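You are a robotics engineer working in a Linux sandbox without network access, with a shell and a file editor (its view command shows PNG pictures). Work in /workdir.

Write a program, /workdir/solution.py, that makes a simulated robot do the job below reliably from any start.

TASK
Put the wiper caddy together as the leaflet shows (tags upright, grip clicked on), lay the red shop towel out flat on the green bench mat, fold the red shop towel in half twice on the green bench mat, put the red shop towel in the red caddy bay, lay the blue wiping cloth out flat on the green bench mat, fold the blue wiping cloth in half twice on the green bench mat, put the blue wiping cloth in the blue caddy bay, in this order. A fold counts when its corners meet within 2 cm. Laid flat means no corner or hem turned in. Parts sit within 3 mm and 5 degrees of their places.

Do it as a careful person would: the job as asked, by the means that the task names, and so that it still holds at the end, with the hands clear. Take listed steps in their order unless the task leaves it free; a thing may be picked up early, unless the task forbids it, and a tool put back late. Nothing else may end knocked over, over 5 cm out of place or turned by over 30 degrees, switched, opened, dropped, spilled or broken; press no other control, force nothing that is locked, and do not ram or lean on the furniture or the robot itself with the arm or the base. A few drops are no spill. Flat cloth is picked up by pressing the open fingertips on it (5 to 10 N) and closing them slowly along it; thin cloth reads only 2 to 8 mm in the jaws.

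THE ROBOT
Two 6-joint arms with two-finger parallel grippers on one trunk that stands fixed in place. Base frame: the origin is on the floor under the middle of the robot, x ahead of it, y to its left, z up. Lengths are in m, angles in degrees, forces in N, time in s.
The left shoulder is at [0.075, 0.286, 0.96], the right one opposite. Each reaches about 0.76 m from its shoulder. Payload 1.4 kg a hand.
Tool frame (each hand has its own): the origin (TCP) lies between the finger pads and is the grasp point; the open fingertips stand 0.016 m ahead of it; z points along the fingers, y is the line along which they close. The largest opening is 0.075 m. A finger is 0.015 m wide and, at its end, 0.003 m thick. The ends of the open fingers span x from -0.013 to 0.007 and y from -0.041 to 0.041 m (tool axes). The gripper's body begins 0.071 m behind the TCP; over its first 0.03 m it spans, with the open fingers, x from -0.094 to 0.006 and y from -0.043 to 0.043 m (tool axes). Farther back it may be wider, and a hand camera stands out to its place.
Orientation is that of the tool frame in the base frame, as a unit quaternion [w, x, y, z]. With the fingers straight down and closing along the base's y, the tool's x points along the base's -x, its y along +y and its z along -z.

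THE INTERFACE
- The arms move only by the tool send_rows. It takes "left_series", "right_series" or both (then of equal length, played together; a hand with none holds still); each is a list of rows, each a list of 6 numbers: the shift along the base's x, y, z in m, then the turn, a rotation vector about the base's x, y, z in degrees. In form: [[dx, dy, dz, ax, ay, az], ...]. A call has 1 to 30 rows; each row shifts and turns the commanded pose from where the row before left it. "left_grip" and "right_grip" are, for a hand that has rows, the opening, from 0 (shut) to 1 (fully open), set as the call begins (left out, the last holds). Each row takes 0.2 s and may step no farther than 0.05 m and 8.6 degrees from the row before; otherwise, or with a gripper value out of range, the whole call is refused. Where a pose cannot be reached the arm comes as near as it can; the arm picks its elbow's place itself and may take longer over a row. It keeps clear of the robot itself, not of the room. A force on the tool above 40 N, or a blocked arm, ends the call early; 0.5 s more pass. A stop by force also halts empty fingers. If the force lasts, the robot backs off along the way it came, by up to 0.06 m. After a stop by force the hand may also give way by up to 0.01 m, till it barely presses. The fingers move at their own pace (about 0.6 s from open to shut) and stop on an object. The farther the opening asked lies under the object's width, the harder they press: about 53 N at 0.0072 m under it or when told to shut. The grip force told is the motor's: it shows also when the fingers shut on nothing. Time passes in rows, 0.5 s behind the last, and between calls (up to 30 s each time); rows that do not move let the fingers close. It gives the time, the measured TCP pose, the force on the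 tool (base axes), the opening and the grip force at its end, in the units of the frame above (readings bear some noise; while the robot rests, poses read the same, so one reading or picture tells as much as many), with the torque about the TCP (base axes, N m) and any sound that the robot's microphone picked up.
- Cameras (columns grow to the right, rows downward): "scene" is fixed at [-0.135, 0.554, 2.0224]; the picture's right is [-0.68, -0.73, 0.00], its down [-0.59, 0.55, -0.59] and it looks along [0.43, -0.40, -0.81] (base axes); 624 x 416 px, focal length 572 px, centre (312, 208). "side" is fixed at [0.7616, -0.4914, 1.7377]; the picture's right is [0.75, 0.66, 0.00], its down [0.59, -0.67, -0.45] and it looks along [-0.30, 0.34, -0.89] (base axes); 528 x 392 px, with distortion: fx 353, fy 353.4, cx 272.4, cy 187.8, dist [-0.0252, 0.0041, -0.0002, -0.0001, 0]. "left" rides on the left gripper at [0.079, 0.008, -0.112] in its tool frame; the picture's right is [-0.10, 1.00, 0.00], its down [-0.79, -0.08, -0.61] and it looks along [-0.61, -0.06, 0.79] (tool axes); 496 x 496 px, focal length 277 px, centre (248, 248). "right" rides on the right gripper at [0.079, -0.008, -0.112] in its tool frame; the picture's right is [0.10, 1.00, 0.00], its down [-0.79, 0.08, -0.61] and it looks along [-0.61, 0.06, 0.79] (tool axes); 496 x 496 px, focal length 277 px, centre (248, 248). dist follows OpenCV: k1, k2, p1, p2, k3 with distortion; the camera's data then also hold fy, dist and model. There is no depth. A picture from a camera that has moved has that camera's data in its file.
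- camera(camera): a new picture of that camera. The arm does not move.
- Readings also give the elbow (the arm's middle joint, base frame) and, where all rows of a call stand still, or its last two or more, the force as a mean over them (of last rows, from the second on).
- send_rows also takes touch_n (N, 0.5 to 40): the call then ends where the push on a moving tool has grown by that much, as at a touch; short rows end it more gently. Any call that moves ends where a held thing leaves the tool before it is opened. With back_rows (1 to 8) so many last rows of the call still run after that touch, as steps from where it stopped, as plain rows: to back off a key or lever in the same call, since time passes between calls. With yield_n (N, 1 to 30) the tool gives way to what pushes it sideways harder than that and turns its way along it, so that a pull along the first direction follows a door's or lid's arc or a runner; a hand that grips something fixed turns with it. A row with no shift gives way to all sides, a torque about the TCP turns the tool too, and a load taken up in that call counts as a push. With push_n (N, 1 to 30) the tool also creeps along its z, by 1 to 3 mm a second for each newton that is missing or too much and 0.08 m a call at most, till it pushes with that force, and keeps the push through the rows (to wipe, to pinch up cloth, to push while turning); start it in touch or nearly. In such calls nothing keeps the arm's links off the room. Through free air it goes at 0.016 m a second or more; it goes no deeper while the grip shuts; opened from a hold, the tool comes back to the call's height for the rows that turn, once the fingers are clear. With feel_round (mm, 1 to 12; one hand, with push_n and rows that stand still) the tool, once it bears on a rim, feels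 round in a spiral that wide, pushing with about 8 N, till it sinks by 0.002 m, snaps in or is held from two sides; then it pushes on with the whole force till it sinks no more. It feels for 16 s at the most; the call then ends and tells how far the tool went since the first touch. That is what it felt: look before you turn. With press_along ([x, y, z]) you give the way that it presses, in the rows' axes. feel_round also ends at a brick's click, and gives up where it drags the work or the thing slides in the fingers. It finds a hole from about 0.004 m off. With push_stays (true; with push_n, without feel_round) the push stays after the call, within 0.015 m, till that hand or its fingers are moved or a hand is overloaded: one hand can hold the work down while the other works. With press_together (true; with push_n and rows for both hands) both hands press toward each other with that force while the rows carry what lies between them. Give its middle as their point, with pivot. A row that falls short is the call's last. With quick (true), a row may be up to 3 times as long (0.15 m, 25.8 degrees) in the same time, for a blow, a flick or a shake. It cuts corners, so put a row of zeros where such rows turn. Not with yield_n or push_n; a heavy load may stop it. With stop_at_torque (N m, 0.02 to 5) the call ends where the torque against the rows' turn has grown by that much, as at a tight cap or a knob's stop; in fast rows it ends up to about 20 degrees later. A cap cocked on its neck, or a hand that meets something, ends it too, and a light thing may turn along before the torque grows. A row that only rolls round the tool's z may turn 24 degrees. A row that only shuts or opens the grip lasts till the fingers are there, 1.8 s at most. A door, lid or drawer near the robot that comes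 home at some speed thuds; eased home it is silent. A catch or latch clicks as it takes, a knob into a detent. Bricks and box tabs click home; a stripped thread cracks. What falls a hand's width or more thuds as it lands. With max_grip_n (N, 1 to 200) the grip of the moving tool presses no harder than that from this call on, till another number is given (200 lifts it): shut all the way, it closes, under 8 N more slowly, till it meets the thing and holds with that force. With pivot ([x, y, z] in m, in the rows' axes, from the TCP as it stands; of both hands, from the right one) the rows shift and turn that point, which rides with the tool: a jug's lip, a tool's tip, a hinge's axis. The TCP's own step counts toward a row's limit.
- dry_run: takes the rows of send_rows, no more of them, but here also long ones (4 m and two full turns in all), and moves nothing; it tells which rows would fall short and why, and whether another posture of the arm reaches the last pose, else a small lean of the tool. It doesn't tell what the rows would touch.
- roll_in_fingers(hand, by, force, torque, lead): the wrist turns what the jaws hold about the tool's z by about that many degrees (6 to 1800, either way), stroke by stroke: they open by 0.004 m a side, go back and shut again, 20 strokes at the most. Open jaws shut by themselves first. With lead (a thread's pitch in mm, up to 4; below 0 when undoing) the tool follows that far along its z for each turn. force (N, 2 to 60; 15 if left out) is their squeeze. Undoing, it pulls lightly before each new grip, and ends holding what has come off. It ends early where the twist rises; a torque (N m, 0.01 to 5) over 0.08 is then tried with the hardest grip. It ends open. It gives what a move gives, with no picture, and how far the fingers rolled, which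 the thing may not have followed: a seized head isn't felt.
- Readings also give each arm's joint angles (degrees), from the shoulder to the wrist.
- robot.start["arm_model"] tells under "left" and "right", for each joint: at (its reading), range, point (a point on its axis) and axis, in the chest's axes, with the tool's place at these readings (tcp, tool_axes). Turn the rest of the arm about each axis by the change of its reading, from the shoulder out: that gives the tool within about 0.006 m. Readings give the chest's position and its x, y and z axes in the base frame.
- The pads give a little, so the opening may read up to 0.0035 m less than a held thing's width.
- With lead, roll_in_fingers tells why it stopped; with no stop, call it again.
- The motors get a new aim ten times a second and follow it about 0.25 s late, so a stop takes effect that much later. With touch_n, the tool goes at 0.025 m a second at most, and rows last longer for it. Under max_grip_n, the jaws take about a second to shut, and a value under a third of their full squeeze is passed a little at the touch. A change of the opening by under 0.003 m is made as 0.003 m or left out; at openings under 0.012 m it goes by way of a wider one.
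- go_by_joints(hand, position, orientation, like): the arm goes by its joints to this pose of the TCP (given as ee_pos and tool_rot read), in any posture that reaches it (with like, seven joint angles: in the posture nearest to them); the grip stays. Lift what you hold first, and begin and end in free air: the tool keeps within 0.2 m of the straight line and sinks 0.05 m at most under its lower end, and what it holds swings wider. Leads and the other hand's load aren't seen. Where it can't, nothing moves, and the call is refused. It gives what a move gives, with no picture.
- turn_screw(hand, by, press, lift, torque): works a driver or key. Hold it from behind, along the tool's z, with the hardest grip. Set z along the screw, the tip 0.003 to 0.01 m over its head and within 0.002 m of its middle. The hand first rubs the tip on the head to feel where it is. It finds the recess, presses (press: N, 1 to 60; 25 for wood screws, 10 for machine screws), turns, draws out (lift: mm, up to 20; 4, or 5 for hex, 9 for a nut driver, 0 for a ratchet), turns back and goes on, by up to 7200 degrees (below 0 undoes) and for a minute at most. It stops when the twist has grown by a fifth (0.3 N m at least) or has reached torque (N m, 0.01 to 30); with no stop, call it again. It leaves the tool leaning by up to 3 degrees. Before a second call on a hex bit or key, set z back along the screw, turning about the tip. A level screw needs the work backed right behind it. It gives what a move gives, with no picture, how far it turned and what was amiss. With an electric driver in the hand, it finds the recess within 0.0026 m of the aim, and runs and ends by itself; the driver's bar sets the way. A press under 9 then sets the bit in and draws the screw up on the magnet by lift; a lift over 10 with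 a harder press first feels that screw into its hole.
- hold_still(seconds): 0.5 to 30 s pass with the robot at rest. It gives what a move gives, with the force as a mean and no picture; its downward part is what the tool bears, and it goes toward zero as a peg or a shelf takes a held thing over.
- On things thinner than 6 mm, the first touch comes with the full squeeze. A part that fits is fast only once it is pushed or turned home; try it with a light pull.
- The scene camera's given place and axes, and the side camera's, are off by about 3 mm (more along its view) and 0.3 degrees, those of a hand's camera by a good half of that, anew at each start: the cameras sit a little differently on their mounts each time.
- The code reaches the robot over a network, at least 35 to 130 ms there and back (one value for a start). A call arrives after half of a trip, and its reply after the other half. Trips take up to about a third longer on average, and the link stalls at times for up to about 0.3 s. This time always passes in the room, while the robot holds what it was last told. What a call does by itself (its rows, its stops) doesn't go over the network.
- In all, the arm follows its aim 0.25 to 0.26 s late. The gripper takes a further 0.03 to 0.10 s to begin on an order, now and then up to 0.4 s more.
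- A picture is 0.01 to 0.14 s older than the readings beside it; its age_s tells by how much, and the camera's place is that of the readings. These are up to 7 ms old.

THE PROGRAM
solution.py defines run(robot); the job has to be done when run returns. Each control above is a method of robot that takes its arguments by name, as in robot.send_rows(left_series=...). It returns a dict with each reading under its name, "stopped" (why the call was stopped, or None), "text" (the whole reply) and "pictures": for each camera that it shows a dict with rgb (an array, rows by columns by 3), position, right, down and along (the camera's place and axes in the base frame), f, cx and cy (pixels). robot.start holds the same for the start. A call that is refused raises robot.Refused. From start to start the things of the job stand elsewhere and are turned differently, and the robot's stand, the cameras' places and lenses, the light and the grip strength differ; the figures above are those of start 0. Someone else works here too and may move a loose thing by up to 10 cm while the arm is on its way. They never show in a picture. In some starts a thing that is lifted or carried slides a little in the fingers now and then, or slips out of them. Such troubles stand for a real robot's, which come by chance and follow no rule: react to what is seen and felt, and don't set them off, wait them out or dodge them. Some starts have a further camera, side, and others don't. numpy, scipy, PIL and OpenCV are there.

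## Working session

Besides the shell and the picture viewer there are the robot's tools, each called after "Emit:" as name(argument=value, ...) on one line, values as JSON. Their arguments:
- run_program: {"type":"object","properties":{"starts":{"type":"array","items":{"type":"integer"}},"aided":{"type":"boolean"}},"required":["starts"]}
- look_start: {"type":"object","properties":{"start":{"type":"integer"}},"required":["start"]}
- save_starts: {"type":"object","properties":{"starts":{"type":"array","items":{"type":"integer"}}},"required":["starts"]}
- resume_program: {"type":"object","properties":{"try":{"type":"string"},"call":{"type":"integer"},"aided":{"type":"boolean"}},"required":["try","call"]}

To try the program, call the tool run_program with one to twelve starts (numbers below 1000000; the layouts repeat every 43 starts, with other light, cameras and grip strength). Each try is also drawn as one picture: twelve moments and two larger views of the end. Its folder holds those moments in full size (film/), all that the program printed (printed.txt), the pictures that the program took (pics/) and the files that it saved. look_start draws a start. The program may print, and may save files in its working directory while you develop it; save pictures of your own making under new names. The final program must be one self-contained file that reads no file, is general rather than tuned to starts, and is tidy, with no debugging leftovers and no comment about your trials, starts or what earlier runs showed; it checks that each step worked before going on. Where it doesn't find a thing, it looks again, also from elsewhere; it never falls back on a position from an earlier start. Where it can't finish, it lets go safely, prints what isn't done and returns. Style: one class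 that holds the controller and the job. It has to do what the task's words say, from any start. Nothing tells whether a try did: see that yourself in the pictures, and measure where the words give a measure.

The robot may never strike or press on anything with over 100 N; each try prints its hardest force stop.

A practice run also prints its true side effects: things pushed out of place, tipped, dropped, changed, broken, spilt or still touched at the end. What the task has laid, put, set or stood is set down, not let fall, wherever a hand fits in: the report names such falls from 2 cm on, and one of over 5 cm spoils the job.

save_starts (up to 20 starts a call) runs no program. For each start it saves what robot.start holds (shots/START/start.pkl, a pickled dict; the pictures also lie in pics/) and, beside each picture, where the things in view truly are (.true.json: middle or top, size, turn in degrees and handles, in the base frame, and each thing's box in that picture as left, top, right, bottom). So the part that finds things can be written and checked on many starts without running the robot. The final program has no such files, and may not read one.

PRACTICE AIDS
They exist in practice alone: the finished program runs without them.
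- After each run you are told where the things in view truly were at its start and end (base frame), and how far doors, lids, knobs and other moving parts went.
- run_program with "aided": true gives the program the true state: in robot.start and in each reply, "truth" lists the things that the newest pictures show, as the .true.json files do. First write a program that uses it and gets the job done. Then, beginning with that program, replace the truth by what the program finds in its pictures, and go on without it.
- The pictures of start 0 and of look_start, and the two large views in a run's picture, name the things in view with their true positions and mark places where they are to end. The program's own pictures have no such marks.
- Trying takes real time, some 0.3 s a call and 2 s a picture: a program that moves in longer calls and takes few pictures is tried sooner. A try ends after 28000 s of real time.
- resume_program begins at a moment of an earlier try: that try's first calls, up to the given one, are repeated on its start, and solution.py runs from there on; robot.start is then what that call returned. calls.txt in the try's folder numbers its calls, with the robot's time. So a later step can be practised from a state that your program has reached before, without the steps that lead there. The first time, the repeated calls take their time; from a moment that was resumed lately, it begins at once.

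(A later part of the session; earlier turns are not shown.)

```bash
cd /workdir; ls; ls src dev exp bak; wc src/*
```

```text
__pycache__
bak
build.sh
dev
exp
pics
runs
shots
solution.py
src
start0
tools
v
bak:
src_044
src_045
src_046b
src_047
src_050
src_055
src_056
src_060
src_064

dev:
__pycache__
acts.py
base0.py
cal004.pkl
cal004b.pkl
corner.pkl
crop.py
cz.py
devtail.py
dv.py
ed.py
f1.py
f2.py
f3.py
f4.py
f5.py
flat0.pkl
flat1.pkl
go.sh
guard.py
hands.py
im.py
kin.py
last.sh
lib.py
logbot.py
m.py
mock.py
p1.py
parts.py
pin.py
pin2.py
pin3.py
rect.py
res.sh
roll.py
scoop.pkl
see.sh
see2.sh
sel.py
seq.sh
sim0.py
t1.py
t10.py
t11.py
t12.py
t13.py
t14.py
t15.py
t16.py
t17.py
t18.py
t19.py
t2.py
t20.py
t21.py
t22.py
t23.py
t24.py
t25.py
t3.py
t30.py
t31.py
t32.py
t33.py
t34.py
t35.py
t36.py
t37.py
t38.py
t39.py
t4.py
t40.py
t41.py
t42.py
t43.py
t44.py
t45.py
t46.py
t47.py
t48.py
t5.py
t50.py
t51.py
t52.py
t53.py
t54.py
t6.py
t60.py
t61.py
t62.py
t63.py
t64.npy
t64.py
t65.py
t66.py
t67.py
t68.py
t69.py
t7.py
t70.py
t71.py
t72.py
t73.py
t74.py
t75.py
t76.py
t77.py
t78.py
t79.py
t8.py
t80.py
t81.py
t82.py
t83.py
t84.py
t85.py
t86.py
t87.py
t88.py
t89.py
t9.py
t90.py
t91.py
t92.py
tips.py
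tops.py
vis0.py
zc.py
zz.py

exp:
batch042.py
batch046.py
batch055.py
batch056.py
batch057.py
batch064.py
batch1.py
common.py
drop047.py
drop048.py
e1.py
e10.py
e11.py
e12.py
e13.py
e14.py
e15.py
e16.py
e17.py
e18.py
e19.py
e2.py
e20.py
e3.py
e4.py
e5.py
e6.py
e7.py
e8.py
e9.py
r.py

src:
10_head.py
15_parts.py
20_core.py
30_assembly.py
40_cloth.py
50_fold.py
60_job.py
90_run.py
   576   3829  29004 src/10_head.py
   141   1078   8250 src/15_parts.py
   430   2655  24442 src/20_core.py
   404   2719  24969 src/30_assembly.py
   165   1149  10015 src/40_cloth.py
   479   3529  30563 src/50_fold.py
    26    154   1378 src/60_job.py
     4      3     45 src/90_run.py
  2225  15116 128666 total
```

```bash
cd /workdir; cat src/60_job.py src/90_run.py; cat dev/go.sh; cat build.sh; cat exp/r.py
```

```text
    # ------------------------------------------------------------ the job

    def withdraw(self):
        """Set down whatever the hands still hold, and take them clear of the work."""
        for hand in HANDS:
            if self.reading[hand + '_grip_force'] > 3 and self.opening(hand) > 0.001:
                self.fly({hand: self.reach_down(hand, [0, 0.08 * SIDE[hand], 0.1])}, CARRY_HEIGHT)
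                self.shift([hand], -0.08 * Z, speed=0.05)
                self.let_go([hand], self.opening(hand) + 0.02)
        self.fly({hand: self.park_pose(hand) for hand in HANDS})

    def work(self):
        """Do the steps of the job in their order, and tell which of them are left undone."""
        steps = [('find the mat and the caddy', self.calibrate, ())]
        steps += [(f'fit the {name}', self.assemble, (name,)) for name in PART_SIZE]
        steps += [(f'lay flat, fold and stow the {colour} cloth', self.put_away, (colour,)) for colour in BAY_X]
        for number, (_, step, arguments) in enumerate(steps):
            try:
                step(*arguments)
            except Exception as trouble:
                print(f'Stopped: {trouble}. Not done:', '; '.join(words for words, _, _ in steps[number:]))
                break
        else:
            print('The caddy is put together and both cloths lie folded in their bays.')
        self.withdraw()


def run(robot):
    CaddyJob(robot).work()
cd /workdir; M=dev/m.py; grep -q "calibrate" exp/r.py && M=""
./build.sh "$@" exp/r.py $M && python3 dev/mock.py ${MS:-1} && ./build.sh "$@" exp/r.py dev/guard.py
#!/bin/bash
# usage: build.sh [experiment.py]   (no argument: the final program)
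cd /workdir
if [ -n "$1" ]; then cat src/[1-8]*.py dev/devtail.py "$@" > solution.py; else cat src/*.py > solution.py; fi
cat src/[1-8]*.py > dev/lib.py
python3 -m py_compile solution.py
class Late(Exception): pass
def run(robot):
    j=Dev(robot); j.calibrate(); j.mark('cal'); mock='mock' in os.getcwd()
    s=int(os.getcwd().split('start')[-1]); j.random=np.random.default_rng(s)
    survey=j.survey
    def timed(c):
        r=survey(c)
        if j.reading['time']>640 and not j.pics and not (r and lies_flat(r,0.004)) or j.reading['time']>780: raise Late
        return r
    Dev.survey=lambda self,c: timed(c)
    try:
        for col in ('red','blue')[::1-2*(s%2)]:
            j.nm=NAME[col]; say('ACT',col); j.put_away(col); say('DONE',col,j.reading['time'])
    except (Late,RuntimeError) as e:
        say('END',repr(e))
        if mock:
            cloth=survey(col)
            for w in (1,-1): print(j.stretch(cloth,w), j.comb(cloth,w), j.pull_apart(cloth,w))
            due,done=[1,-1],[]
            while j.smooth(cloth,due,done): pass
            j.fold_once(cloth); j.fold_again(cloth); j.stow(cloth); j.lies_in_bay(col); Dev.survey=lambda self,c: survey(c); j.fetch_back(col)
```

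```bash
cd /workdir; cat src/50_fold.py
```

```text
    # ------------------------------------------------------------ spreading a cloth

    def draw_out(self, cloth):
        """Lift a heap by a jutting corner and trail it across the mat; gives the places where it was let go."""
        hand = 'left' if cloth['middle'][1] > 0.0 else 'right'
        choices = []
        for corner in cloth['corners']:
            for cost, poses, _ in self.pinch_stances(hand, cloth, corner['point'] + 0.02 * corner['inward'], 0.05)[:1]:
                merit = length(corner['point'] - cloth['middle']) + 0.06 * corner_merit(corner) - 0.012 * cost
                choices.append((merit + self.random.normal(0, 0.005), poses))
        choices = choices or self.pinch_stances(hand, cloth, cloth['middle'], 0.05)[:1]
        if not choices:
            raise RuntimeError(f"the {cloth['colour']} cloth is out of reach")
        return self.trail_over_mat(hand, max(choices, key=lambda choice: choice[0])[1][0], cloth['middle'])

    def trail_over_mat(self, hand, pose, middle):
        """Pinch a cloth with one hand and trail it across the mat; gives the places where it was let go."""
        self.park(OTHER[hand])
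        self.plan({hand: pose})
        if self.pinch({hand: pose}, middle, 0.05):
            side = SIDE[hand]
            route = [at_height(0.6 * middle + 0.4 * pose[0][:2], 0.4), (0, -0.13 * side, 0.41),
                     (0, 0.12 * side, 0.06), (0, 0.01 + 0.15 * side, 0.026)]
            self.move({hand: [self.reach_down(hand, point) for point in route]})
        self.let_go([hand], 0.05)
        return [self.tips(hand)[:2]]

    def plan_lay(self, cloth, handled):
        """Both hands' poses for pinching the ends of a hem, away from the places handled if possible,
        and the way along x (1 or -1) that this hem faces; the poses are None if there is no such pair."""
        hems = [(merit * 0.45 ** sum(length(end['point'] - place) < 0.07 for end in ends for place in handled), *ends)
                for merit, *ends in likely_hems(cloth)]
        best, plan = 0, (None, 0)
        swing = 100 if cloth['area'] < 0.045 or hem_faults(cloth)[2][1::2].min() > 0.015 else 55
        for merit, a, b in sorted(hems, key=lambda hem: -hem[0])[:5]:
            along = unit(b['point'] - a['point'])
            inward = np.array([-along[1], along[0]])
            ends = [end['point'] + 0.018 * end['inward'] + (PINCH_WIDTH / 2 + OVERHANG - 0.013) * inward for end in (a, b)]
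            for left, right in (ends, ends[::-1]):
                if merit > best and abs(wrap(heading(left - right) - 90)) < swing:
                    poses, cost = self.best_stance({
                        'left': self.pinch_stances('left', cloth, left, PINCH_WIDTH, heading(right - left)),
                        'right': self.pinch_stances('right', cloth, right, PINCH_WIDTH, heading(left - right))})
                    if merit / (1 + 0.1 * cost) > best:
                        best = merit / (1 + 0.1 * cost)
                        plan = {hand: path[0] for hand, path in poses.items()}, 1 if cross(inward, right - left) > 0 else -1
        return plan

    def lay_out(self, cloth, grips, way):
        """Lift the cloth by the ends of a hem, pull that taut and trail the cloth onto the mat. The hands then
        draw back, so that the hem comes to lie outward. Gives the places where the cloth was let go."""
        self.plan(grips)
        if not self.pinch(grips, cloth['middle']):
            self.put_down(HANDS)
            return [pose[0][:2] for pose in grips.values()]
        line = self.tips('left') - self.tips('right')
        swing = wrap(90 - heading(line))
        yaws = {hand: np.clip(self.wrist_state(hand, grips[hand])[3] + swing + 28 * SIDE[hand], -85, 85) - 28 * SIDE[hand]
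                for hand in HANDS}
        leans = {'left': 16 * (yaws['left'] < -60), 'right': 6 * (yaws['right'] > 60)}
        landing = np.array([np.clip(self.bench[0][0] + way * 0.16, 0.245, 0.58) - self.bench[0][0],
                            max(0, length(line) - 0.24) / 2, 0])
        ahead, hanging, width = way * X, CLOTH_SIDE - PINCH_WIDTH - OVERHANG, min(length(line), 0.3)
        trail = dict.fromkeys(HANDS, 0)

        def step(back, height, tilt=0):
            return {hand: shifted(self.over_cloth(hand, landing - back * ahead + SIDE[hand] * width / 2 * Y, height,
                                                  yaws[hand], leans[hand], tilt * ahead), trail[hand]) for hand in HANDS}

        rise, apart = 0.08 * max(toward(swing)[0], 0) * Z, (turn(Z, 0.35 * swing) @ line - line) / 2
        self.follow([{hand: shifted(self.aim(hand), rise + SIDE[hand] * apart) for hand in HANDS}, step(0.22, hanging + 0.07)])
        trail = {hand: self.trail(hand) * [1, 0, 1] for hand in HANDS}
        if min(self.tips(hand)[2] for hand in HANDS) < hanging + 0.03:
            say('ACT held down')
            self.put_down(HANDS)
            return [pose[0][:2] for pose in grips.values()]
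        for _ in range(5):
            width += 0.025
            self.follow([step(0.22, hanging + 0.07)], speed=0.1)
            reached = length(self.tips('left') - self.tips('right'))
            if width - reached > 0.015 or width > 0.3:
                break
        width = reached + 0.012
        say('PINCH width', round(reached, 3), [self.opening(hand) for hand in HANDS], way, yaws)
        laid = self.follow([step(0.24, hanging + 0.015), step(0.195, hanging - 0.02), step(0.025, 0.035, -15), step(0, 0.018, -15),
                            step(0.014, 0.008, -12), step(0.022, 0.005, -6), step(0.03, 0.004)], speed=0.16)
        if not laid:
            self.put_down(HANDS)
        elif reached > 0.215 and max(map(self.opening, HANDS)) < 0.0032:
            trail, width = dict.fromkeys(HANDS, 0), reached
            self.unpinch(step(0.03, 0), PINCH_WIDTH + 0.004)
        else:
            say('NOWIPE')
            self.let_go(HANDS)
        return [np.array([0.11 * way, 0.12 * side]) for side in (1, -1)]

    def stretch(self, cloth, way):
        """Slide the hem that faces this way along x outward, keeping it taut, until the cloth is drawn tight;
        tells whether the hands could do that."""
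        first, second, third, fourth = np.roll(hem_faults(cloth)[0], 2 - way, 0)
        sides = [second - first, third - second, fourth - third, first - fourth]
        turned = np.mean([wrap(heading(side), 90) for side in sides])
        outward, along = way * toward(turned / 2)[:2], way * toward(turned / 2 + 90)[:2]
        tight = CLOTH_SIDE + 0.01 + abs((third - fourth) @ outward) / 2
        inset = (0.0045 + 0.0015 * way) * outward
        goal = way * np.clip(way * ((third + fourth) / 2 + tight * outward), [CLOTH_SIDE / 2 - 0.008, -0.016], [MAT_HALF - 0.006, 0.016])
        for opening in (0.064, 0.0):
            stances = {}
            for hand, tip, end in zip(HANDS[::-way], (first, second), (-along, along)):
                inner = cloth['outline'][length(cloth['outline'] - tip + 0.085 * end).argmin()]
                start = tip + (0.007 + opening / 2) * unit(inner - tip) - inset
                finish = goal + (CLOTH_SIDE / 2 - 0.002 - opening / 2) * end - inset
                finish += max(0, (start - finish) @ outward + 0.004) * outward
                points = [start, finish - 0.85 * ((finish - start) @ outward) * outward, finish]
                square = wrap(heading(inner - tip) + 90, 180)
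                stances[hand] = self.stances(hand, [(abs(off) / 120, square + off, points)
                                                    for off in ([0] if opening else range(-105, 106, 15))], opening)
            paths = self.best_stance(stances, 0.017)[0]
            if paths:
                return self.stroke([paths], opening, 5.0 if opening else 3.5)
        return False

    def comb(self, cloth, way):
        """Slide the hem that faces this way along x over the edge of the mat and back, so that the edge
        strips open what is turned under; tells whether the hands could do that."""
        corners, blunt = (np.roll(values, 2 - way, 0)[:2] for values in (cloth_corners(cloth), hem_faults(cloth)[1]))
        for opening, margin in ((0.045, 0.005), (0.0, 0.005), (0.0, 0.02)):
            stances = {}
            for hand, corner in zip(HANDS[::-way], corners):
                start = corner - [way * (0.022 + 1.4 * max(blunt.max(), 0.008)), SIDE[hand] * (0.012 + opening / 2)]
                out = np.array([way * max(MAT_HALF - margin, way * start[0] + 0.005), start[1]])
                stances[hand] = self.stances(hand, [(abs(yaw) / 120, yaw, [start, out, out - [way * 0.06, 0]])
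                                                    for yaw in ([0] if opening else range(-105, 106, 15))], opening)
            paths = self.best_stance(stances, 0.017)[0]
            if paths:
                legs = [{hand: path[leg:leg + 2] for hand, path in paths.items()} for leg in (0, 1)]
                return self.stroke(legs, opening, 4.0 if opening else 2.8)
        return False

    def pull_apart(self, cloth, side):
        """Slide the ends of the left (1) or right (-1) hem apart until it is tight; tells whether the hands could do that.
        The hand that reaches across comes and goes low, under the other arm."""
        tips = np.roll(hem_faults(cloth)[0], 1 - side, 0)[:2]
        along = unit(tips[1] - tips[0])
        inside = 0.012 * np.array([-along[1], along[0]])
        middle = np.clip(tips.mean(0), [-0.015, -1], [0.015, 1])
        routes = [[tip + inside - 0.006 * end, middle + inside + (CLOTH_SIDE / 2 - 0.002) * end]
                  for tip, end in zip(tips, (-along, along))]
        paths = min((self.best_stance({hand: self.stances(hand, [(abs(yaw) / 150, yaw, route) for yaw in range(-120, 121, 20)], 0.0)
                                       for hand, route in zip(hands, routes)}, 0.025)
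                     for hands in (HANDS, HANDS[::-1])), key=lambda choice: choice[1])[0]
        if paths is None:
            return False
        self.plan({hand: path[0] for hand, path in paths.items()})
        aside = {hand: shifted(path[0], 0.035 * Z + 0.09 * (SIDE[hand] - side) * Y) for hand, path in paths.items()}
        ready = self.move({hand: [aside[hand], shifted(path[0], 0.016 * Z + 0.015 * unit(path[0][0] - path[1][0]))]
                           for hand, path in paths.items()}, openings=dict.fromkeys(HANDS, 0.0))
        if ready:
            self.slide([paths], 3.5)
        self.move({hand: [shifted(self.pose(hand), 0.025 * Z), aside[hand]] for hand in HANDS}, speed=0.15)
        return ready

    def smooth(self, cloth, due, done):
        """Make the next stroke on a cloth that lies nearly open, and tell whether one was worth making. due lists
        the hems, by the way they face, that are to be drawn out next, and done the strokes since the cloth was laid."""
        _, blunt, short, _ = hem_faults(cloth)
        if len(done) >= STROKES or cloth['area'] < 0.042 or blunt.max() > 0.02 or abs(short[1::2] if due else short).max() > 0.033:
            return False
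        combs = [(self.comb, way) for way in (1, -1) if (self.comb, way) not in done]
        strokes = [(comb, way) for comb, way in combs if np.roll(blunt, 2 - way)[:2].max() > BLUNT + 0.0005]
        if due:
            way = due.pop(0)
            strokes = [comb for comb in strokes if comb[1] == way] + [(self.stretch, way)]
        elif blunt.max() < CURLED:
            more = [(self.pull_apart, side) for side in (1, -1) if short[1 - side] > SHORT_HEM]
            more += combs if short[::2].max() > 0.01 else [(self.stretch, 1), (self.stretch, -1)][::1 if short[3] > short[1] else -1]
            strokes += [stroke for stroke in more if done.count(stroke) < 1 + (stroke[0] == self.stretch)]
        for stroke, way in strokes:
            done.append((stroke, way))
            say('ACT', stroke.__name__[0].upper(), way)
            if stroke(cloth, way):
                if stroke == self.comb:
                    due[:] = -way, way
                return True
        return False

    def spread(self, cloth, handled, turn_over):
        """Lay a cloth out flat on the mat, taking it elsewhere than at the places handled; gives it as it then lies.
        A corner that outlasts the combing may be curled up, above all a near one: then the cloth is turned over.
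        Small waves that outlast the strokes are put up with."""
        colour, due, done = cloth['colour'], [], []
        for step in range(SPREAD_STEPS):
            if lies_flat(cloth, min(0.0007 * len(done), 0.004) + 0.004 * (step / 30) ** 2):
                return cloth
            if abs(cloth['middle']).max() > MAT_HALF:
                handled, due, done = self.draw_out(cloth), [], []
            elif not self.smooth(cloth, due, done):
                blunt = hem_faults(cloth)[1]
                if len(done) > 2 and blunt.max() > CURLED:
                    turn_over = self.random.random() < (0.3, 0.85, 0.85, 0.3)[blunt.argmax()]
                grips, way = self.plan_lay(cloth, handled)
                way *= -1 if turn_over else 1
                say('ACT lay', way, 'T' * bool(turn_over))
                handled = self.lay_out(cloth, grips, way) if grips else self.draw_out(cloth)
                due, done, turn_over = [-way, way] if grips else [], [], False
            cloth = self.survey(colour) or self.fetch_back(colour)
        raise RuntimeError(f'the {colour} cloth does not come to lie flat')

    # ------------------------------------------------------------ folding and stowing

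    def fold_once(self, cloth):
        """Lift the flat cloth by the middle of its left and right hems, and trail it onto the mat away from the robot."""
        tips = hem_faults(cloth)[0] - [0.0015, 0]
        ends = {'left': tips[:2].mean(0), 'right': tips[2:].mean(0)}
        inward = {hand: unit(ends[OTHER[hand]] - ends[hand]) for hand in HANDS}
        paths = self.best_stance({hand: self.stances(hand, [(0, heading(inward[hand]), [ends[hand] + 0.017 * inward[hand]])], WIDE_PINCH)
                                  for hand in HANDS})[0]
        grips = paths and {hand: path[0] for hand, path in paths.items()}
        if not (grips and self.hover(grips, WIDE_PINCH)):
            return False
        self.plan(grips)
        if self.nip(grips):
            say('ACT miss')
            self.unpinch(grips, WIDE_PINCH)
            return False
        self.move({hand: shifted(pose, 0.03 * Z) for hand, pose in grips.items()}, speed=0.1, openings=dict.fromkeys(HANDS, 0.0))
        if not self.holds_cloth(HANDS):
            say('ACT lost')
            self.unpinch(grips, WIDE_PINCH)
            return False
        width = length(self.tips('left') - self.tips('right'))
        hanging, spine = (CLOTH_SIDE - WIDE_PINCH) / 2, np.clip(0.455 - self.bench[0][0], -0.02, 0.12)
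        trail = dict.fromkeys(HANDS, 0)

        def step(along, height, tilt=0, stretch=0.012):
            return {hand: shifted(self.over_cloth(hand, (spine + along, 0.015 + SIDE[hand] * (width + stretch) / 2), height,
< truncated lines 238-245 >
...ds_cloth(HANDS)
        self.follow([step(0, 0.009, 35, 0)], openings=dict.fromkeys(HANDS, 0.016), rest=1)
        self.follow([step(0.02, 0.025, 35, 0), step(0.02, 0.1, 18, 0)], speed=0.1)
        return held

    def take_hems(self, colour, hem, ahead):
        """Pinch both hems of the strip with the right hand; gives the place, or None if that failed. Fingertips move
        only the layer that they stand on. So they push the upper hem back, raise a ridge in the lower one,
        draw the upper hem over that ridge again, and pinch the two together."""
        def at(inside, height=0.0):
            return self.over_cloth('right', hem + inside * ahead, height, heading(ahead), 20)

        def place():
            return (self.pose('right')[0] - at(0)[0]) @ np.c_[ahead, Z]

        def touch(inside, width):
            self.move({'right': [at(place()[0], 0.02), at(inside - 0.006, 0.02), at(inside, 0.012)]}, speed=0.1, openings={'right': width})
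            trail = self.trail('right')
            self.press({'right': at(inside)}, 2.5)
            return trail

        def slide(goal, trail):
            way = np.sign(goal - place()[0])
            self.move({'right': shifted(self.pushing('right', at(goal), 2 * (0.6 * way * ahead - Z)), trail)}, speed=0.05)
            for _ in range(2):
                if (goal - place()[0]) * way > 0.003:
                    self.shift(['right'], (goal - place()[0]) * ahead, speed=0.05)
            say('PINCH push', round((goal - place()[0]) * 1000, 1))

        def nip(trail, height):
            inside = place()[0]
            self.move({'right': shifted(self.pushing('right', at(inside), -PINCH_FORCE * Z), trail)}, speed=0.05)
            self.set_fingers({'right': 0.0})
            self.move({'right': at(inside, height)}, speed=0.08, openings={'right': 0.0})
            return inside

        self.hover({'right': at(HEM_HOLD)}, WIDE_PINCH)
        lower, upper = hem_edges(self.picture('right'), colour, hem, ahead)
        overshoot = 0.0
        for _ in range(9):
            aim = (lower + HEM_HOLD if upper - lower > HEM_STEP else upper + 0.02) - overshoot
            trail = touch(aim, WIDE_PINCH)
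            inside, rise = place()
            overshoot = (overshoot + inside - aim) / 2
            lower, upper = hem_edges(self.picture('right'), colour, hem + np.clip(rise, -0.003, 0.002) * Z, ahead)
            say('PINCH probe', *(np.round(np.array([inside - lower, upper - lower, lower, rise, overshoot, aim]) * 1000, 1)))
            if lower > 0.025:
                break
            if upper - lower <= HEM_STEP and inside > upper + 0.008:
                slide(inside + HEM_STEP + 0.009 - (upper - lower), trail)
            elif lower + 0.005 < inside < upper - 0.002:
                inside = nip(trail, 0.008)
                say('PINCH inner', self.opening('right'))
                if not self.holds_cloth(['right']):
                    self.unpinch({'right': at(inside)}, WIDE_PINCH)
                    continue
                self.set_fingers({'right': 0.026}); self.shot('open', ['right'])
                slide(lower + 0.012, touch(upper + 0.008, 0.026)); self.shot('back', ['right'])
                inside = place()[0]
                self.move({'right': shifted(self.pose('right'), HEM_LIFT * Z)}, speed=0.05)
                self.set_fingers({'right': 0.0}); self.shot('shut', ['right'])
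                self.move({'right': at(inside, 0.025)}, speed=0.08)
                view = self.picture('right')
                below = hem + (lower + 0.004) * ahead + np.linspace(-0.01, 0.01, 9)[:, None] * np.cross(Z, ahead)
                say('PINCHH', self.opening('right'), sample(view[colour], project(view, below))); self.corners('hem')
                if self.opening('right') >= TWO_HEMS and sample(view[colour], project(view, below)).mean() < 0.3:
                    return hem + inside * ahead
                break
        self.put_down(['right'])
        return None

    def fold_again(self, cloth):
        """Lift the strip by the middle of its hems and of its spine, and trail it onto the mat toward the right."""
        corners = np.c_[cloth_corners(cloth), np.full(4, CLOTH_TOP)]
        left = unit(corners[0] + corners[1] - corners[2] - corners[3])
        ahead, yaw = np.cross(left, Z), heading(left) - 90
        stances = self.stances('left', [(0, yaw, [corners[::3].mean(0) - 0.028 * ahead])], PINCH_WIDTH)
        if not stances:
            return False
        far = stances[0][1][0]
        self.park('left')
        hem = self.take_hems(cloth['colour'], corners[1:3].mean(0), ahead)
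        if hem is None:
            return False
        turns = sorted(itertools.product(range(0, 61, 5), range(0, 46, 5), range(-30, 31, 15)),
                       key=lambda choice: np.hypot(choice[0], choice[1] - 20) + 0.7 * abs(choice[2]))
        aside = (shifted(self.on_cloth(hem, tipped(-tilt * left) @ hand_rotation(yaw + skew, lean)), 0.005 * Z)
                 for tilt, lean, skew in turns)
        aside = next((pose for pose in aside if self.room('right', pose) > 2 and self.arm_gap({'right': pose, 'left': far}) > 0.014
                      and self.trunk_gap('right', pose) > 0.025 and self.gap_to_things('right', pose, 0) > 0.008), None)
        if aside is None:
            say('PINCH no room')
            return self.put_down(['right'])
        self.move({'right': [shifted(self.aim('right'), -0.01 * Z), aside],
                   'left': [shifted(far, 0.03 * ahead + 0.15 * left + 0.15 * Z), shifted(far, 0.015 * ahead + 0.05 * left + 0.03 * Z)]},
                  openings={'left': PINCH_WIDTH + 0.002})
        self.move({'left': shifted(far, 0.016 * Z)}, speed=0.1)
        for attempt in range(3):
            self.press({'left': far}, PINCH_FORCE + 1)
            self.set_fingers({'left': 0.0})
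            if self.holds_cloth(['left']):
                break
            self.move({'left': shifted(far, 0.02 * Z)}, speed=0.1)
            self.move({'left': shifted(far, 0.016 * Z)}, openings={'left': PINCH_WIDTH + 0.008}, rest=1)
        say('PINCHS', self.opening('left'), self.wrist_state('right', aside).round(), self.wrist_state('left', far).round(), self.wrist_state('left', self.pose('left')).round()); self.shot('spine', ['left'])
        if not self.holds_cloth(HANDS):
            return self.put_down(HANDS)
        width, middle = length(self.tips('right') - self.tips('left')), (self.tips('right') + self.tips('left')) / 2
        hanging, end = (CLOTH_SIDE - PINCH_WIDTH) / 2, 0.02

        def step(along, height, tilt, stretch=0.003):
            return {'right': self.over_cloth('right', (middle[0] - (width + stretch) / 2, end - along), height, 0, 20, -tilt * Y),
                    'left': self.over_cloth('left', (middle[0] + (width + stretch) / 2, end - along), height, 0, 2, (45 - tilt) * Y)}

        held = self.follow([step(end - middle[1], 0.03, 30), step(end - middle[1], 0.11, 30), step(-hanging - 0.085, hanging + 0.02, 30)],
                           speed=0.1, openings=dict.fromkeys(HANDS, 0.0))
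        self.shot('up2', ['right'])
        if not (held and self.follow([step(-hanging - 0.08, hanging + 0.006, 30), step(-hanging - 0.02, hanging - 0.02, 35),
                                      step(-0.05, 0.045, 50), step(-0.02, 0.022, 55), step(0, 0.008, 55)], speed=0.1)):
            return self.put_down(HANDS)
        say('PINCH down', [self.wrist_state(h, self.pose(h)).round() for h in HANDS], self.arm_gap({}), self.gap_to_things('right', self.pose('right'), 0.02))
        held = self.holds_cloth(HANDS)
        self.follow([step(0, 0.011, 55, 0)], openings=dict.fromkeys(HANDS, 0.02), rest=1)
        self.follow([step(0.025, 0.025, 55, 0), step(0.025, 0.1, 40, 0)], speed=0.1)
        return held

    def corners_meet(self, cloth, slack):
        """Whether the corners of a cloth folded twice lie together, as seen from above and from low over its spine."""
        inset = top_corner_inset(self.look('left'), cloth)
        corners = np.c_[cloth_corners(cloth), np.zeros(4)]
        self.move({'right': [self.over_cloth('right', corners[2:].mean(0) - SCOOP_ASIDE * X, height, 0, 6, -55 * Y) for height in (0.1, 0.03)],
                   'left': [self.park_pose('left')] * 2}, rest=1)
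        view, heights = self.picture('right'), np.arange(0, 0.045, 0.0005)
        above = corners[1] + np.arange(-0.005, 0.025, 0.002)[:, None, None] * unit(corners[0] - corners[1]) + heights[:, None] * Z
        height = (sample(view[cloth['colour']], project(view, above)) * heights).max()
        say('MEET', round(inset * 1000), round(height * 1000)); self.corners('meet')
        self.shift(['right'], 0.07 * Z)
        return max(inset - CORNER_INSET, height - CORNER_HEIGHT) < slack

    def scoop(self, cloth):
        """Slide a finger of the right hand under the spine of the folded cloth and grip all its layers."""
        corners = np.c_[cloth_corners(cloth), np.full(4, MAT_TOP)]
        left = unit(corners[0] + corners[1] - corners[2] - corners[3])
        spine = corners[2:].mean(0) - SCOOP_ASIDE * np.cross(left, Z)

        def blade(inside, height, tilt, opening=0.05):
            rotation = tipped(-tilt * left) @ hand_rotation(heading(left) - 90)
            return spine + inside * left + height * Z + rotation @ [0, opening / 2 + 0.003, -FINGERTIP - 0.002], rotation

        tilt = next((tilt for tilt in range(66, 44, -3) if self.room('right', blade(-0.007, 0, tilt)) > 2
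                     and self.gap_to_things('right', blade(-0.007, 0, tilt), 0.05) > 0.004), None)
        if tilt is None:
            return False
        self.park('left')
        self.move({'right': [blade(-0.007, 0.09, tilt), blade(-0.007, 0.008, tilt)]}, openings={'right': 0.05}, max_grip_n=200)
        trail = self.trail('right')
        self.move({'right': shifted(blade(-0.007, -0.003, tilt), trail)}, speed=0.03)
        off = self.pose('right')[0] - blade(-0.007, 0, tilt)[0]
        say('PINCH scoop', tilt, trail, off); self.shot('scoop', ['right'])
        trail[2] += off[2]
        self.move({'right': [shifted(blade(inside, height, tilt), trail) for inside, height in ((-0.004, 0.0015), (SCOOP_DEPTH, 0.003))]}, speed=0.06)
        self.shot('in', ['right'])
        self.move({'right': shifted(blade(SCOOP_DEPTH, 0.014, tilt - 8), trail)}, speed=0.06)
        self.move({'right': shifted(blade(SCOOP_DEPTH + 0.002, 0.026, tilt - 16, 0.0), trail)}, speed=0.05, openings={'right': 0.0}, rest=1)
        say('PINCHE', self.opening('right')); self.shot('shut', ['right'])
        return self.holds_cloth(['right']) or self.put_down(['right'])

    def stow(self, cloth):
        """Carry the folded cloth by its spine, and trail it over the wall into its bay."""
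        def step(y, height, tilt):
            point = carried(self.caddy, [BAY_X[cloth['colour']] - SCOOP_ASIDE, y, 0])
            return {'right': self.over_cloth('right', point, height, heading(self.caddy[1][:, 0]), 6, -tilt * self.caddy[1][:, 1])}

        if not self.scoop(cloth):
            return False
        self.empty_bays = [bay for bay in self.empty_bays if bay != cloth['colour']]
        held = self.follow([step(0.28, 0.07, 40), step(0.19, 0.13, 35), step(0.11, 0.14, 35)], speed=0.12)
        self.shot('over', ['right', 'scene'])
        held = held and self.follow([step(0.06, 0.115, 40), step(0.015, 0.075, 40)], speed=0.08)
        self.shot('rim', ['right', 'scene'])
        held = held and self.follow([step(-0.015, 0.04, 38), step(-0.04, 0.022, 33)], speed=0.06) and self.holds_cloth(['right'])
        self.shot('down', ['right', 'scene'])
        self.set_fingers({'right': 0.017})
        self.move({'right': [shifted(self.aim('right'), rise * Z - 0.012 * self.caddy[1][:, 1]) for rise in (0.022, 0.14)]}, speed=0.1)
        return held

    def lies_in_bay(self, colour, slack):
        """Whether the cloth is seen to lie folded within its bay."""
        floor = bay_floor(self.caddy, colour)
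        self.move({'right': self.view_pose('right', floor[0], 0.36, heading(floor[1][:, 0]), 0)}, openings={'right': 0.0})
        view = self.look('right')
        tag = covered(view, [box_corners(self.seat_of(colour + ' tag'), PART_SIZE[colour + ' tag'])])
        cloth = cloth_shape(colour, [{**view, colour: view[colour] > tag}])
        if cloth is None:
            return False
        outline = carried(inverse(floor), np.c_[cloth['outline'], np.zeros(len(cloth['outline']))])[:, :2]
        say('BAY', outline.min(0), outline.max(0), cloth['area'], top_corner_inset(view, cloth)); self.corners('bay')
        return (np.all(abs(outline) < [0.097, 0.105]) and np.ptp(outline[:, 0]) < 0.175 and 0.0175 < cloth['area'] < 0.028
                and top_corner_inset(view, cloth) < CORNER_INSET + 0.0035 + 2 * slack)

    def fetch_back(self, colour):
        """Take a cloth out of its bay and onto the mat; gives it as it then lies."""
        for attempt in range(3):
            middle = bay_floor(self.caddy, colour)[0][:2] + 0.015 * attempt * Y[:2]
            for _, poses, _ in self.stances('right', [(0, yaw, [middle]) for yaw in range(-180, 180, 15)], 0.05)[:1]:
                self.trail_over_mat('right', poses[0], middle)
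            cloth = self.survey(colour)
            if cloth:
                return cloth
        raise RuntimeError(f'the {colour} cloth is not to be found')

    def put_away(self, colour):
        """Lay a cloth flat, fold it twice and put it in its bay. A step that leaves the cloth as it was
        is tried once more; where one comes out wrong, the cloth is laid flat again."""
        cloth, spine, curled, folds, again, misses = self.whole_cloth(colour, []), [], False, 0, True, 0
        while misses < FOLD_MISSES:
            slack = 0.0001 * misses ** 2
            if folds == 0:
                self.pics = False
                cloth = self.spread(cloth or self.fetch_back(colour), spine, curled)
                curled = hem_faults(cloth)[1][1:3].max() > BLUNT / 2 or misses % 3 == 2
                self.pics = True
            say('ACT', ('fold1', 'fold2', 'stow')[folds])
            done = (self.fold_once, self.fold_again, self.stow)[folds](cloth)
            if done and folds == 2 and self.lies_in_bay(colour, slack):
                return
            cloth = self.survey(colour)
            if done and folds < 2 and cloth and lies_folded(cloth, folds + 1, slack) and (folds == 0 or self.corners_meet(cloth, slack)):
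                folds, again = folds + 1, True
            elif again and folds and cloth and lies_folded(cloth, folds, slack + 0.001):
                again = False
            else:
                spine = 2 * list(cloth_corners(cloth)[::3]) if cloth else []
                curled, folds, misses = curled and cloth and cloth['area'] > 0.03, 0, misses + 1
        raise RuntimeError(f'the {colour} cloth does not come to lie folded in its bay')
```

```bash
cd /workdir; sed -n 234,248p src/50_fold.py; cat src/40_cloth.py
```

```text
        trail = dict.fromkeys(HANDS, 0)

        def step(along, height, tilt=0, stretch=0.012):
            return {hand: shifted(self.over_cloth(hand, (spine + along, 0.015 + SIDE[hand] * (width + stretch) / 2), height,
                                                  -90 * SIDE[hand], 11 + 7 * SIDE[hand], tilt * X), trail[hand]) for hand in HANDS}

        self.follow([{hand: shifted(self.aim(hand), 0.11 * Z) for hand in HANDS}, step(-hanging - 0.045, hanging + 0.02)], speed=0.12)
        self.shot('up1')
        trail = {hand: self.trail(hand) * [1, 0, 1] for hand in HANDS}
        self.follow([step(-hanging - 0.04, hanging + 0.006), step(0.01 - hanging, hanging - 0.015),
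                     step(-0.03, 0.03, 35), step(0, 0.006, 35)], speed=0.1)
        held = self.holds_cloth(HANDS)
        self.follow([step(0, 0.009, 35, 0)], openings=dict.fromkeys(HANDS, 0.016), rest=1)
        self.follow([step(0.02, 0.025, 35, 0), step(0.02, 0.1, 18, 0)], speed=0.1)
        return held

    # ------------------------------------------------------------ finding and pinching cloth

    def survey(self, colour):
        """The shape of a cloth on the mat, from both hands' cameras."""
        self.move({hand: self.within_reach(hand, (np.array([-0.13, 0.13 * SIDE[hand], 0.33]),
                                                  hand_rotation(-20 * SIDE[hand])), 4.0) for hand in HANDS},
                  openings=dict.fromkeys(HANDS, 0.0))
        views = [self.look(hand) for hand in HANDS]
        if views[1]['caddy moved']:
            self.find_caddy()
        return self.whole_cloth(colour, views)

    def whole_cloth(self, colour, views):
        """The cloth's shape, with further looks at whatever part of it the views miss; None if it is nowhere
        to be seen but on its bay's floor, which has its colour."""
        places = [(-0.08, 0.33), (0.17, 0.33), (0.0, 0.0), self.caddy[0][:2], (0.05, 0.45), (0.2, 0.1)]
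        alike = [box_corners(bay_floor(self.caddy, colour), np.r_[2 * PATCH_HALF, 0]),
                 box_corners(self.seat_of(colour + ' tag'), PART_SIZE[colour + ' tag'])]
        for place in places + [None]:
            cloth = cloth_shape(colour, [{**view, colour: view[colour] > covered(view, alike)} for view in views])
            if place is None or cloth and len(cloth['unseen']) < 4:
                return cloth
            if cloth:
                place = 0.7 * cloth['unseen'][len(cloth['unseen']) // 2] + 0.3 * cloth['middle']
            hand = 'left' if place[1] > -0.02 else 'right'
            self.move({hand: self.view_pose(hand, at_height(place, 0), 0.4), OTHER[hand]: self.park_pose(OTHER[hand])})
            views.append(self.look(hand))

    @staticmethod
    def on_cloth(point, rotation):
        """The pose at which the fingertips' lowest edge lies on flat cloth at a point."""
        height = CLOTH_TOP + max(-0.007 * rotation[2, 0], 0.013 * rotation[2, 0])
        return at_height(point, height) - FINGERTIP * rotation[:, 2], rotation

    def over_cloth(self, hand, point, height, yaw, lean, tilt=np.zeros(3)):
        """A pose with the fingertips at a height over flat cloth, leaning less where the trunk is in the way."""
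        for lean in np.arange(lean, -31, -5):
            pose = shifted(self.on_cloth(point, tipped(tilt) @ hand_rotation(yaw, lean)), height * Z)
            pose = self.within_reach(hand, pose, 2.0, FINGERTIP)
            if self.trunk_gap(hand, pose) > 0.027:
                break
        return pose

    def stances(self, hand, choices, opening):
        """For choices of (cost, yaw, points): the ways to set both fingertips level on the cloth
        at those points, as (cost, poses, the arm's balls at each), cheapest first."""
        found = []
        for (cost, yaw, points), lean in itertools.product(choices, range(-30, 51, 10)):
            poses = [self.on_cloth(point, hand_rotation(yaw, lean)) for point in points]
            if arm_joints(hand, compose(self.bench, poses[0]))[1] > -0.2:
                room = min(self.room(hand, pose) for pose in poses)
                if room > 3:
                    found.append((cost + (lean / 22) ** 2 + max(0, 12 - room) / 10, poses))
        clear = ((cost, poses, [self.balls(hand, pose) for pose in poses])
                 for cost, poses in sorted(found, key=lambda stance: stance[0])
                 if all(self.trunk_gap(hand, pose) > 0.035 and self.gap_to_things(hand, pose, opening) > 0.008 for pose in poses))
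        return list(itertools.islice(clear, 45))

    def pinch_stances(self, hand, cloth, target, width, yaw=None):
        """The stances for pinching near a target, with the ridge along yaw if that is given."""
        ahead = self.bearing(hand, at_height(target, 0))
        first = ahead if yaw is None else ahead + wrap(yaw - ahead, 180)
        choices = []
        for off in range(-165, 181, 15):
            spot = pinch_spot(cloth, target, first + off, width)
            cost = length(spot - target) / 0.012 + abs(off) / 120 + (0 if yaw is None else abs(wrap(off, 180)) / 14)
            choices.append((cost, first + off, [spot]))
        return self.stances(hand, choices, width)

    @staticmethod
    def best_stance(stances, gap=0.03):
        """Of each hand's stances the cheapest that keep the arms apart: their poses (None if there are none) and cost."""
        for left, right in sorted(itertools.product(stances['left'], stances['right']), key=lambda pair: pair[0][0] + pair[1][0]):
            if all(arms_apart(*balls, gap) for balls in zip(left[2], right[2])):
                return {'left': left[1], 'right': right[1]}, left[0] + right[0]
        return None, np.inf

    def slide(self, legs, force):
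        """Press the fingertips on what lies under them and slide it along legs, each of which is a path for every hand."""
        trail = {hand: self.trail(hand) for hand in legs[0]}
        self.press({hand: path[0] for hand, path in legs[0].items()}, force)
        say('STROKE on', [((self.pose(h)[0] - p[0][0]) * 1000).round() for h, p in legs[0].items()])
        for paths in legs:
            ways = {hand: unit(path[-1][0] - path[0][0]) for hand, path in paths.items()}
            if not self.move({hand: [shifted(self.pushing(hand, pose, force * (0.9 * ways[hand] - Z)), trail[hand]) for pose in path[1:]]
                              for hand, path in paths.items()}, speed=0.06):
                return
            lack = {hand: np.clip((path[-1][0] - self.pose(hand)[0]) @ ways[hand], 0, 0.015) for hand, path in paths.items()}
            if max(lack.values()) > 0.003:
                self.move({hand: shifted(self.aim(hand), lack[hand] * ways[hand]) for hand in paths}, speed=0.05)
            say('STROKE off', [((self.pose(h)[0] - paths[h][-1][0]) * 1000).round() for h in paths])

    def stroke(self, legs, opening, force):
        """Come down from above, slide along the legs and lift off; tells whether the hands got there."""
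        say('STROKE', opening, {h: self.wrist_state(h, p[0]).round().tolist() for h, p in legs[0].items()})
        self.plan({hand: path[0] for hand, path in legs[0].items()})
        if not self.hover({hand: shifted(path[0], 0.015 * unit(path[0][0] - path[-1][0])) for hand, path in legs[0].items()}, opening):
            return False
        self.slide(legs, force)
        self.lift_off(legs[0])
        return True

    def lift_off(self, hands):
        self.move({hand: [shifted(self.pose(hand), rise * Z) for rise in (0.012, 0.06)] for hand in hands}, speed=0.12)

    def hover(self, poses, opening):
        """Bring the hands to just above poses on the bench. Hands that are to stand one behind
        the other come in low from their own sides, so that the arms do not cross."""
        stops = dict.fromkeys(poses, [max(0.1, min(self.pose(hand)[0][2] for hand in poses) - 0.18) * Z])
        if len(poses) == 2 and poses['left'][0][1] - poses['right'][0][1] < 0.12:
            stops = {hand: [0.045 * Z + SIDE[hand] * max(0, 0.06 - SIDE[hand] * pose[0][1]) * Y, 0.035 * Z] for hand, pose in poses.items()}
        return self.move({hand: [shifted(pose, stop) for stop in stops[hand] + [0.014 * Z]] for hand, pose in poses.items()},
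                         openings=dict.fromkeys(poses, opening), max_grip_n=200)

    def holds_cloth(self, hands):
        return all(0.0008 < self.opening(hand) < 0.025 for hand in hands)

    def press(self, poses, force):
        """Set the fingertips down at the poses and press on the bench."""
        trail = {hand: self.aim(hand)[0] - self.pose(hand)[0] for hand in poses}
        return self.move({hand: [shifted(pose, trail[hand]), shifted(self.pushing(hand, pose, -force * Z), trail[hand])]
                          for hand, pose in poses.items()}, speed=0.035)

    def nip(self, poses):
        """Press the open fingertips on the cloth and close them; gives the hands that have caught nothing."""
        self.press(poses, PINCH_FORCE)
        self.set_fingers(dict.fromkeys(poses, 0.0))
        return [hand for hand in poses if not self.holds_cloth([hand])]

    def pinch(self, poses, middle, width=PINCH_WIDTH):
        """Pinch up the cloth, after a miss again nearer its middle; tells whether every hand has caught it."""
        poses, empty = dict(poses), list(poses)
        if not self.hover(poses, width):
            return False
        for attempt in range(3):
            self.nip({hand: poses[hand] for hand in empty})
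            empty = [hand for hand in poses if not self.holds_cloth([hand])]
            if not empty or attempt == 2:
                break
            self.move({hand: shifted(poses[hand], 0.02 * Z) for hand in empty}, openings=dict.fromkeys(empty, 0.015))
            for hand in empty:
                poses[hand] = shifted(poses[hand], 0.006 * unit(at_height(middle - poses[hand][0][:2], 0)))
            self.move({hand: [shifted(poses[hand], rise * Z) for rise in (0.03, 0.014)] for hand in empty},
                      openings=dict.fromkeys(empty, width + 0.004 * attempt))
        self.move({hand: shifted(pose, 0.03 * Z) for hand, pose in poses.items()}, speed=0.1, openings=dict.fromkeys(poses, 0.0))
        return self.holds_cloth(poses)

    def unpinch(self, poses, width):
        """Press the fingertips down and open them, which draws the pinched ridges flat."""
        self.press(poses, 3)
        self.set_fingers(dict.fromkeys(poses, width))
        self.lift_off(poses)

    def let_go(self, hands, width=0.03):
        self.set_fingers(dict.fromkeys(hands, width))
        self.shift(hands, 0.08 * Z)

    def put_down(self, hands):
        """Give up a grip: lower whatever cloth the hands hold, and let go of it."""
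        for _ in range(2):
            if any(self.holds_cloth([hand]) and self.tips(hand)[2] > 0.02 for hand in hands):
                self.move({hand: shifted(self.pose(hand), (0.012 - self.tips(hand)[2]) * Z) for hand in hands}, speed=0.08)
        self.let_go(hands)
        return False
```

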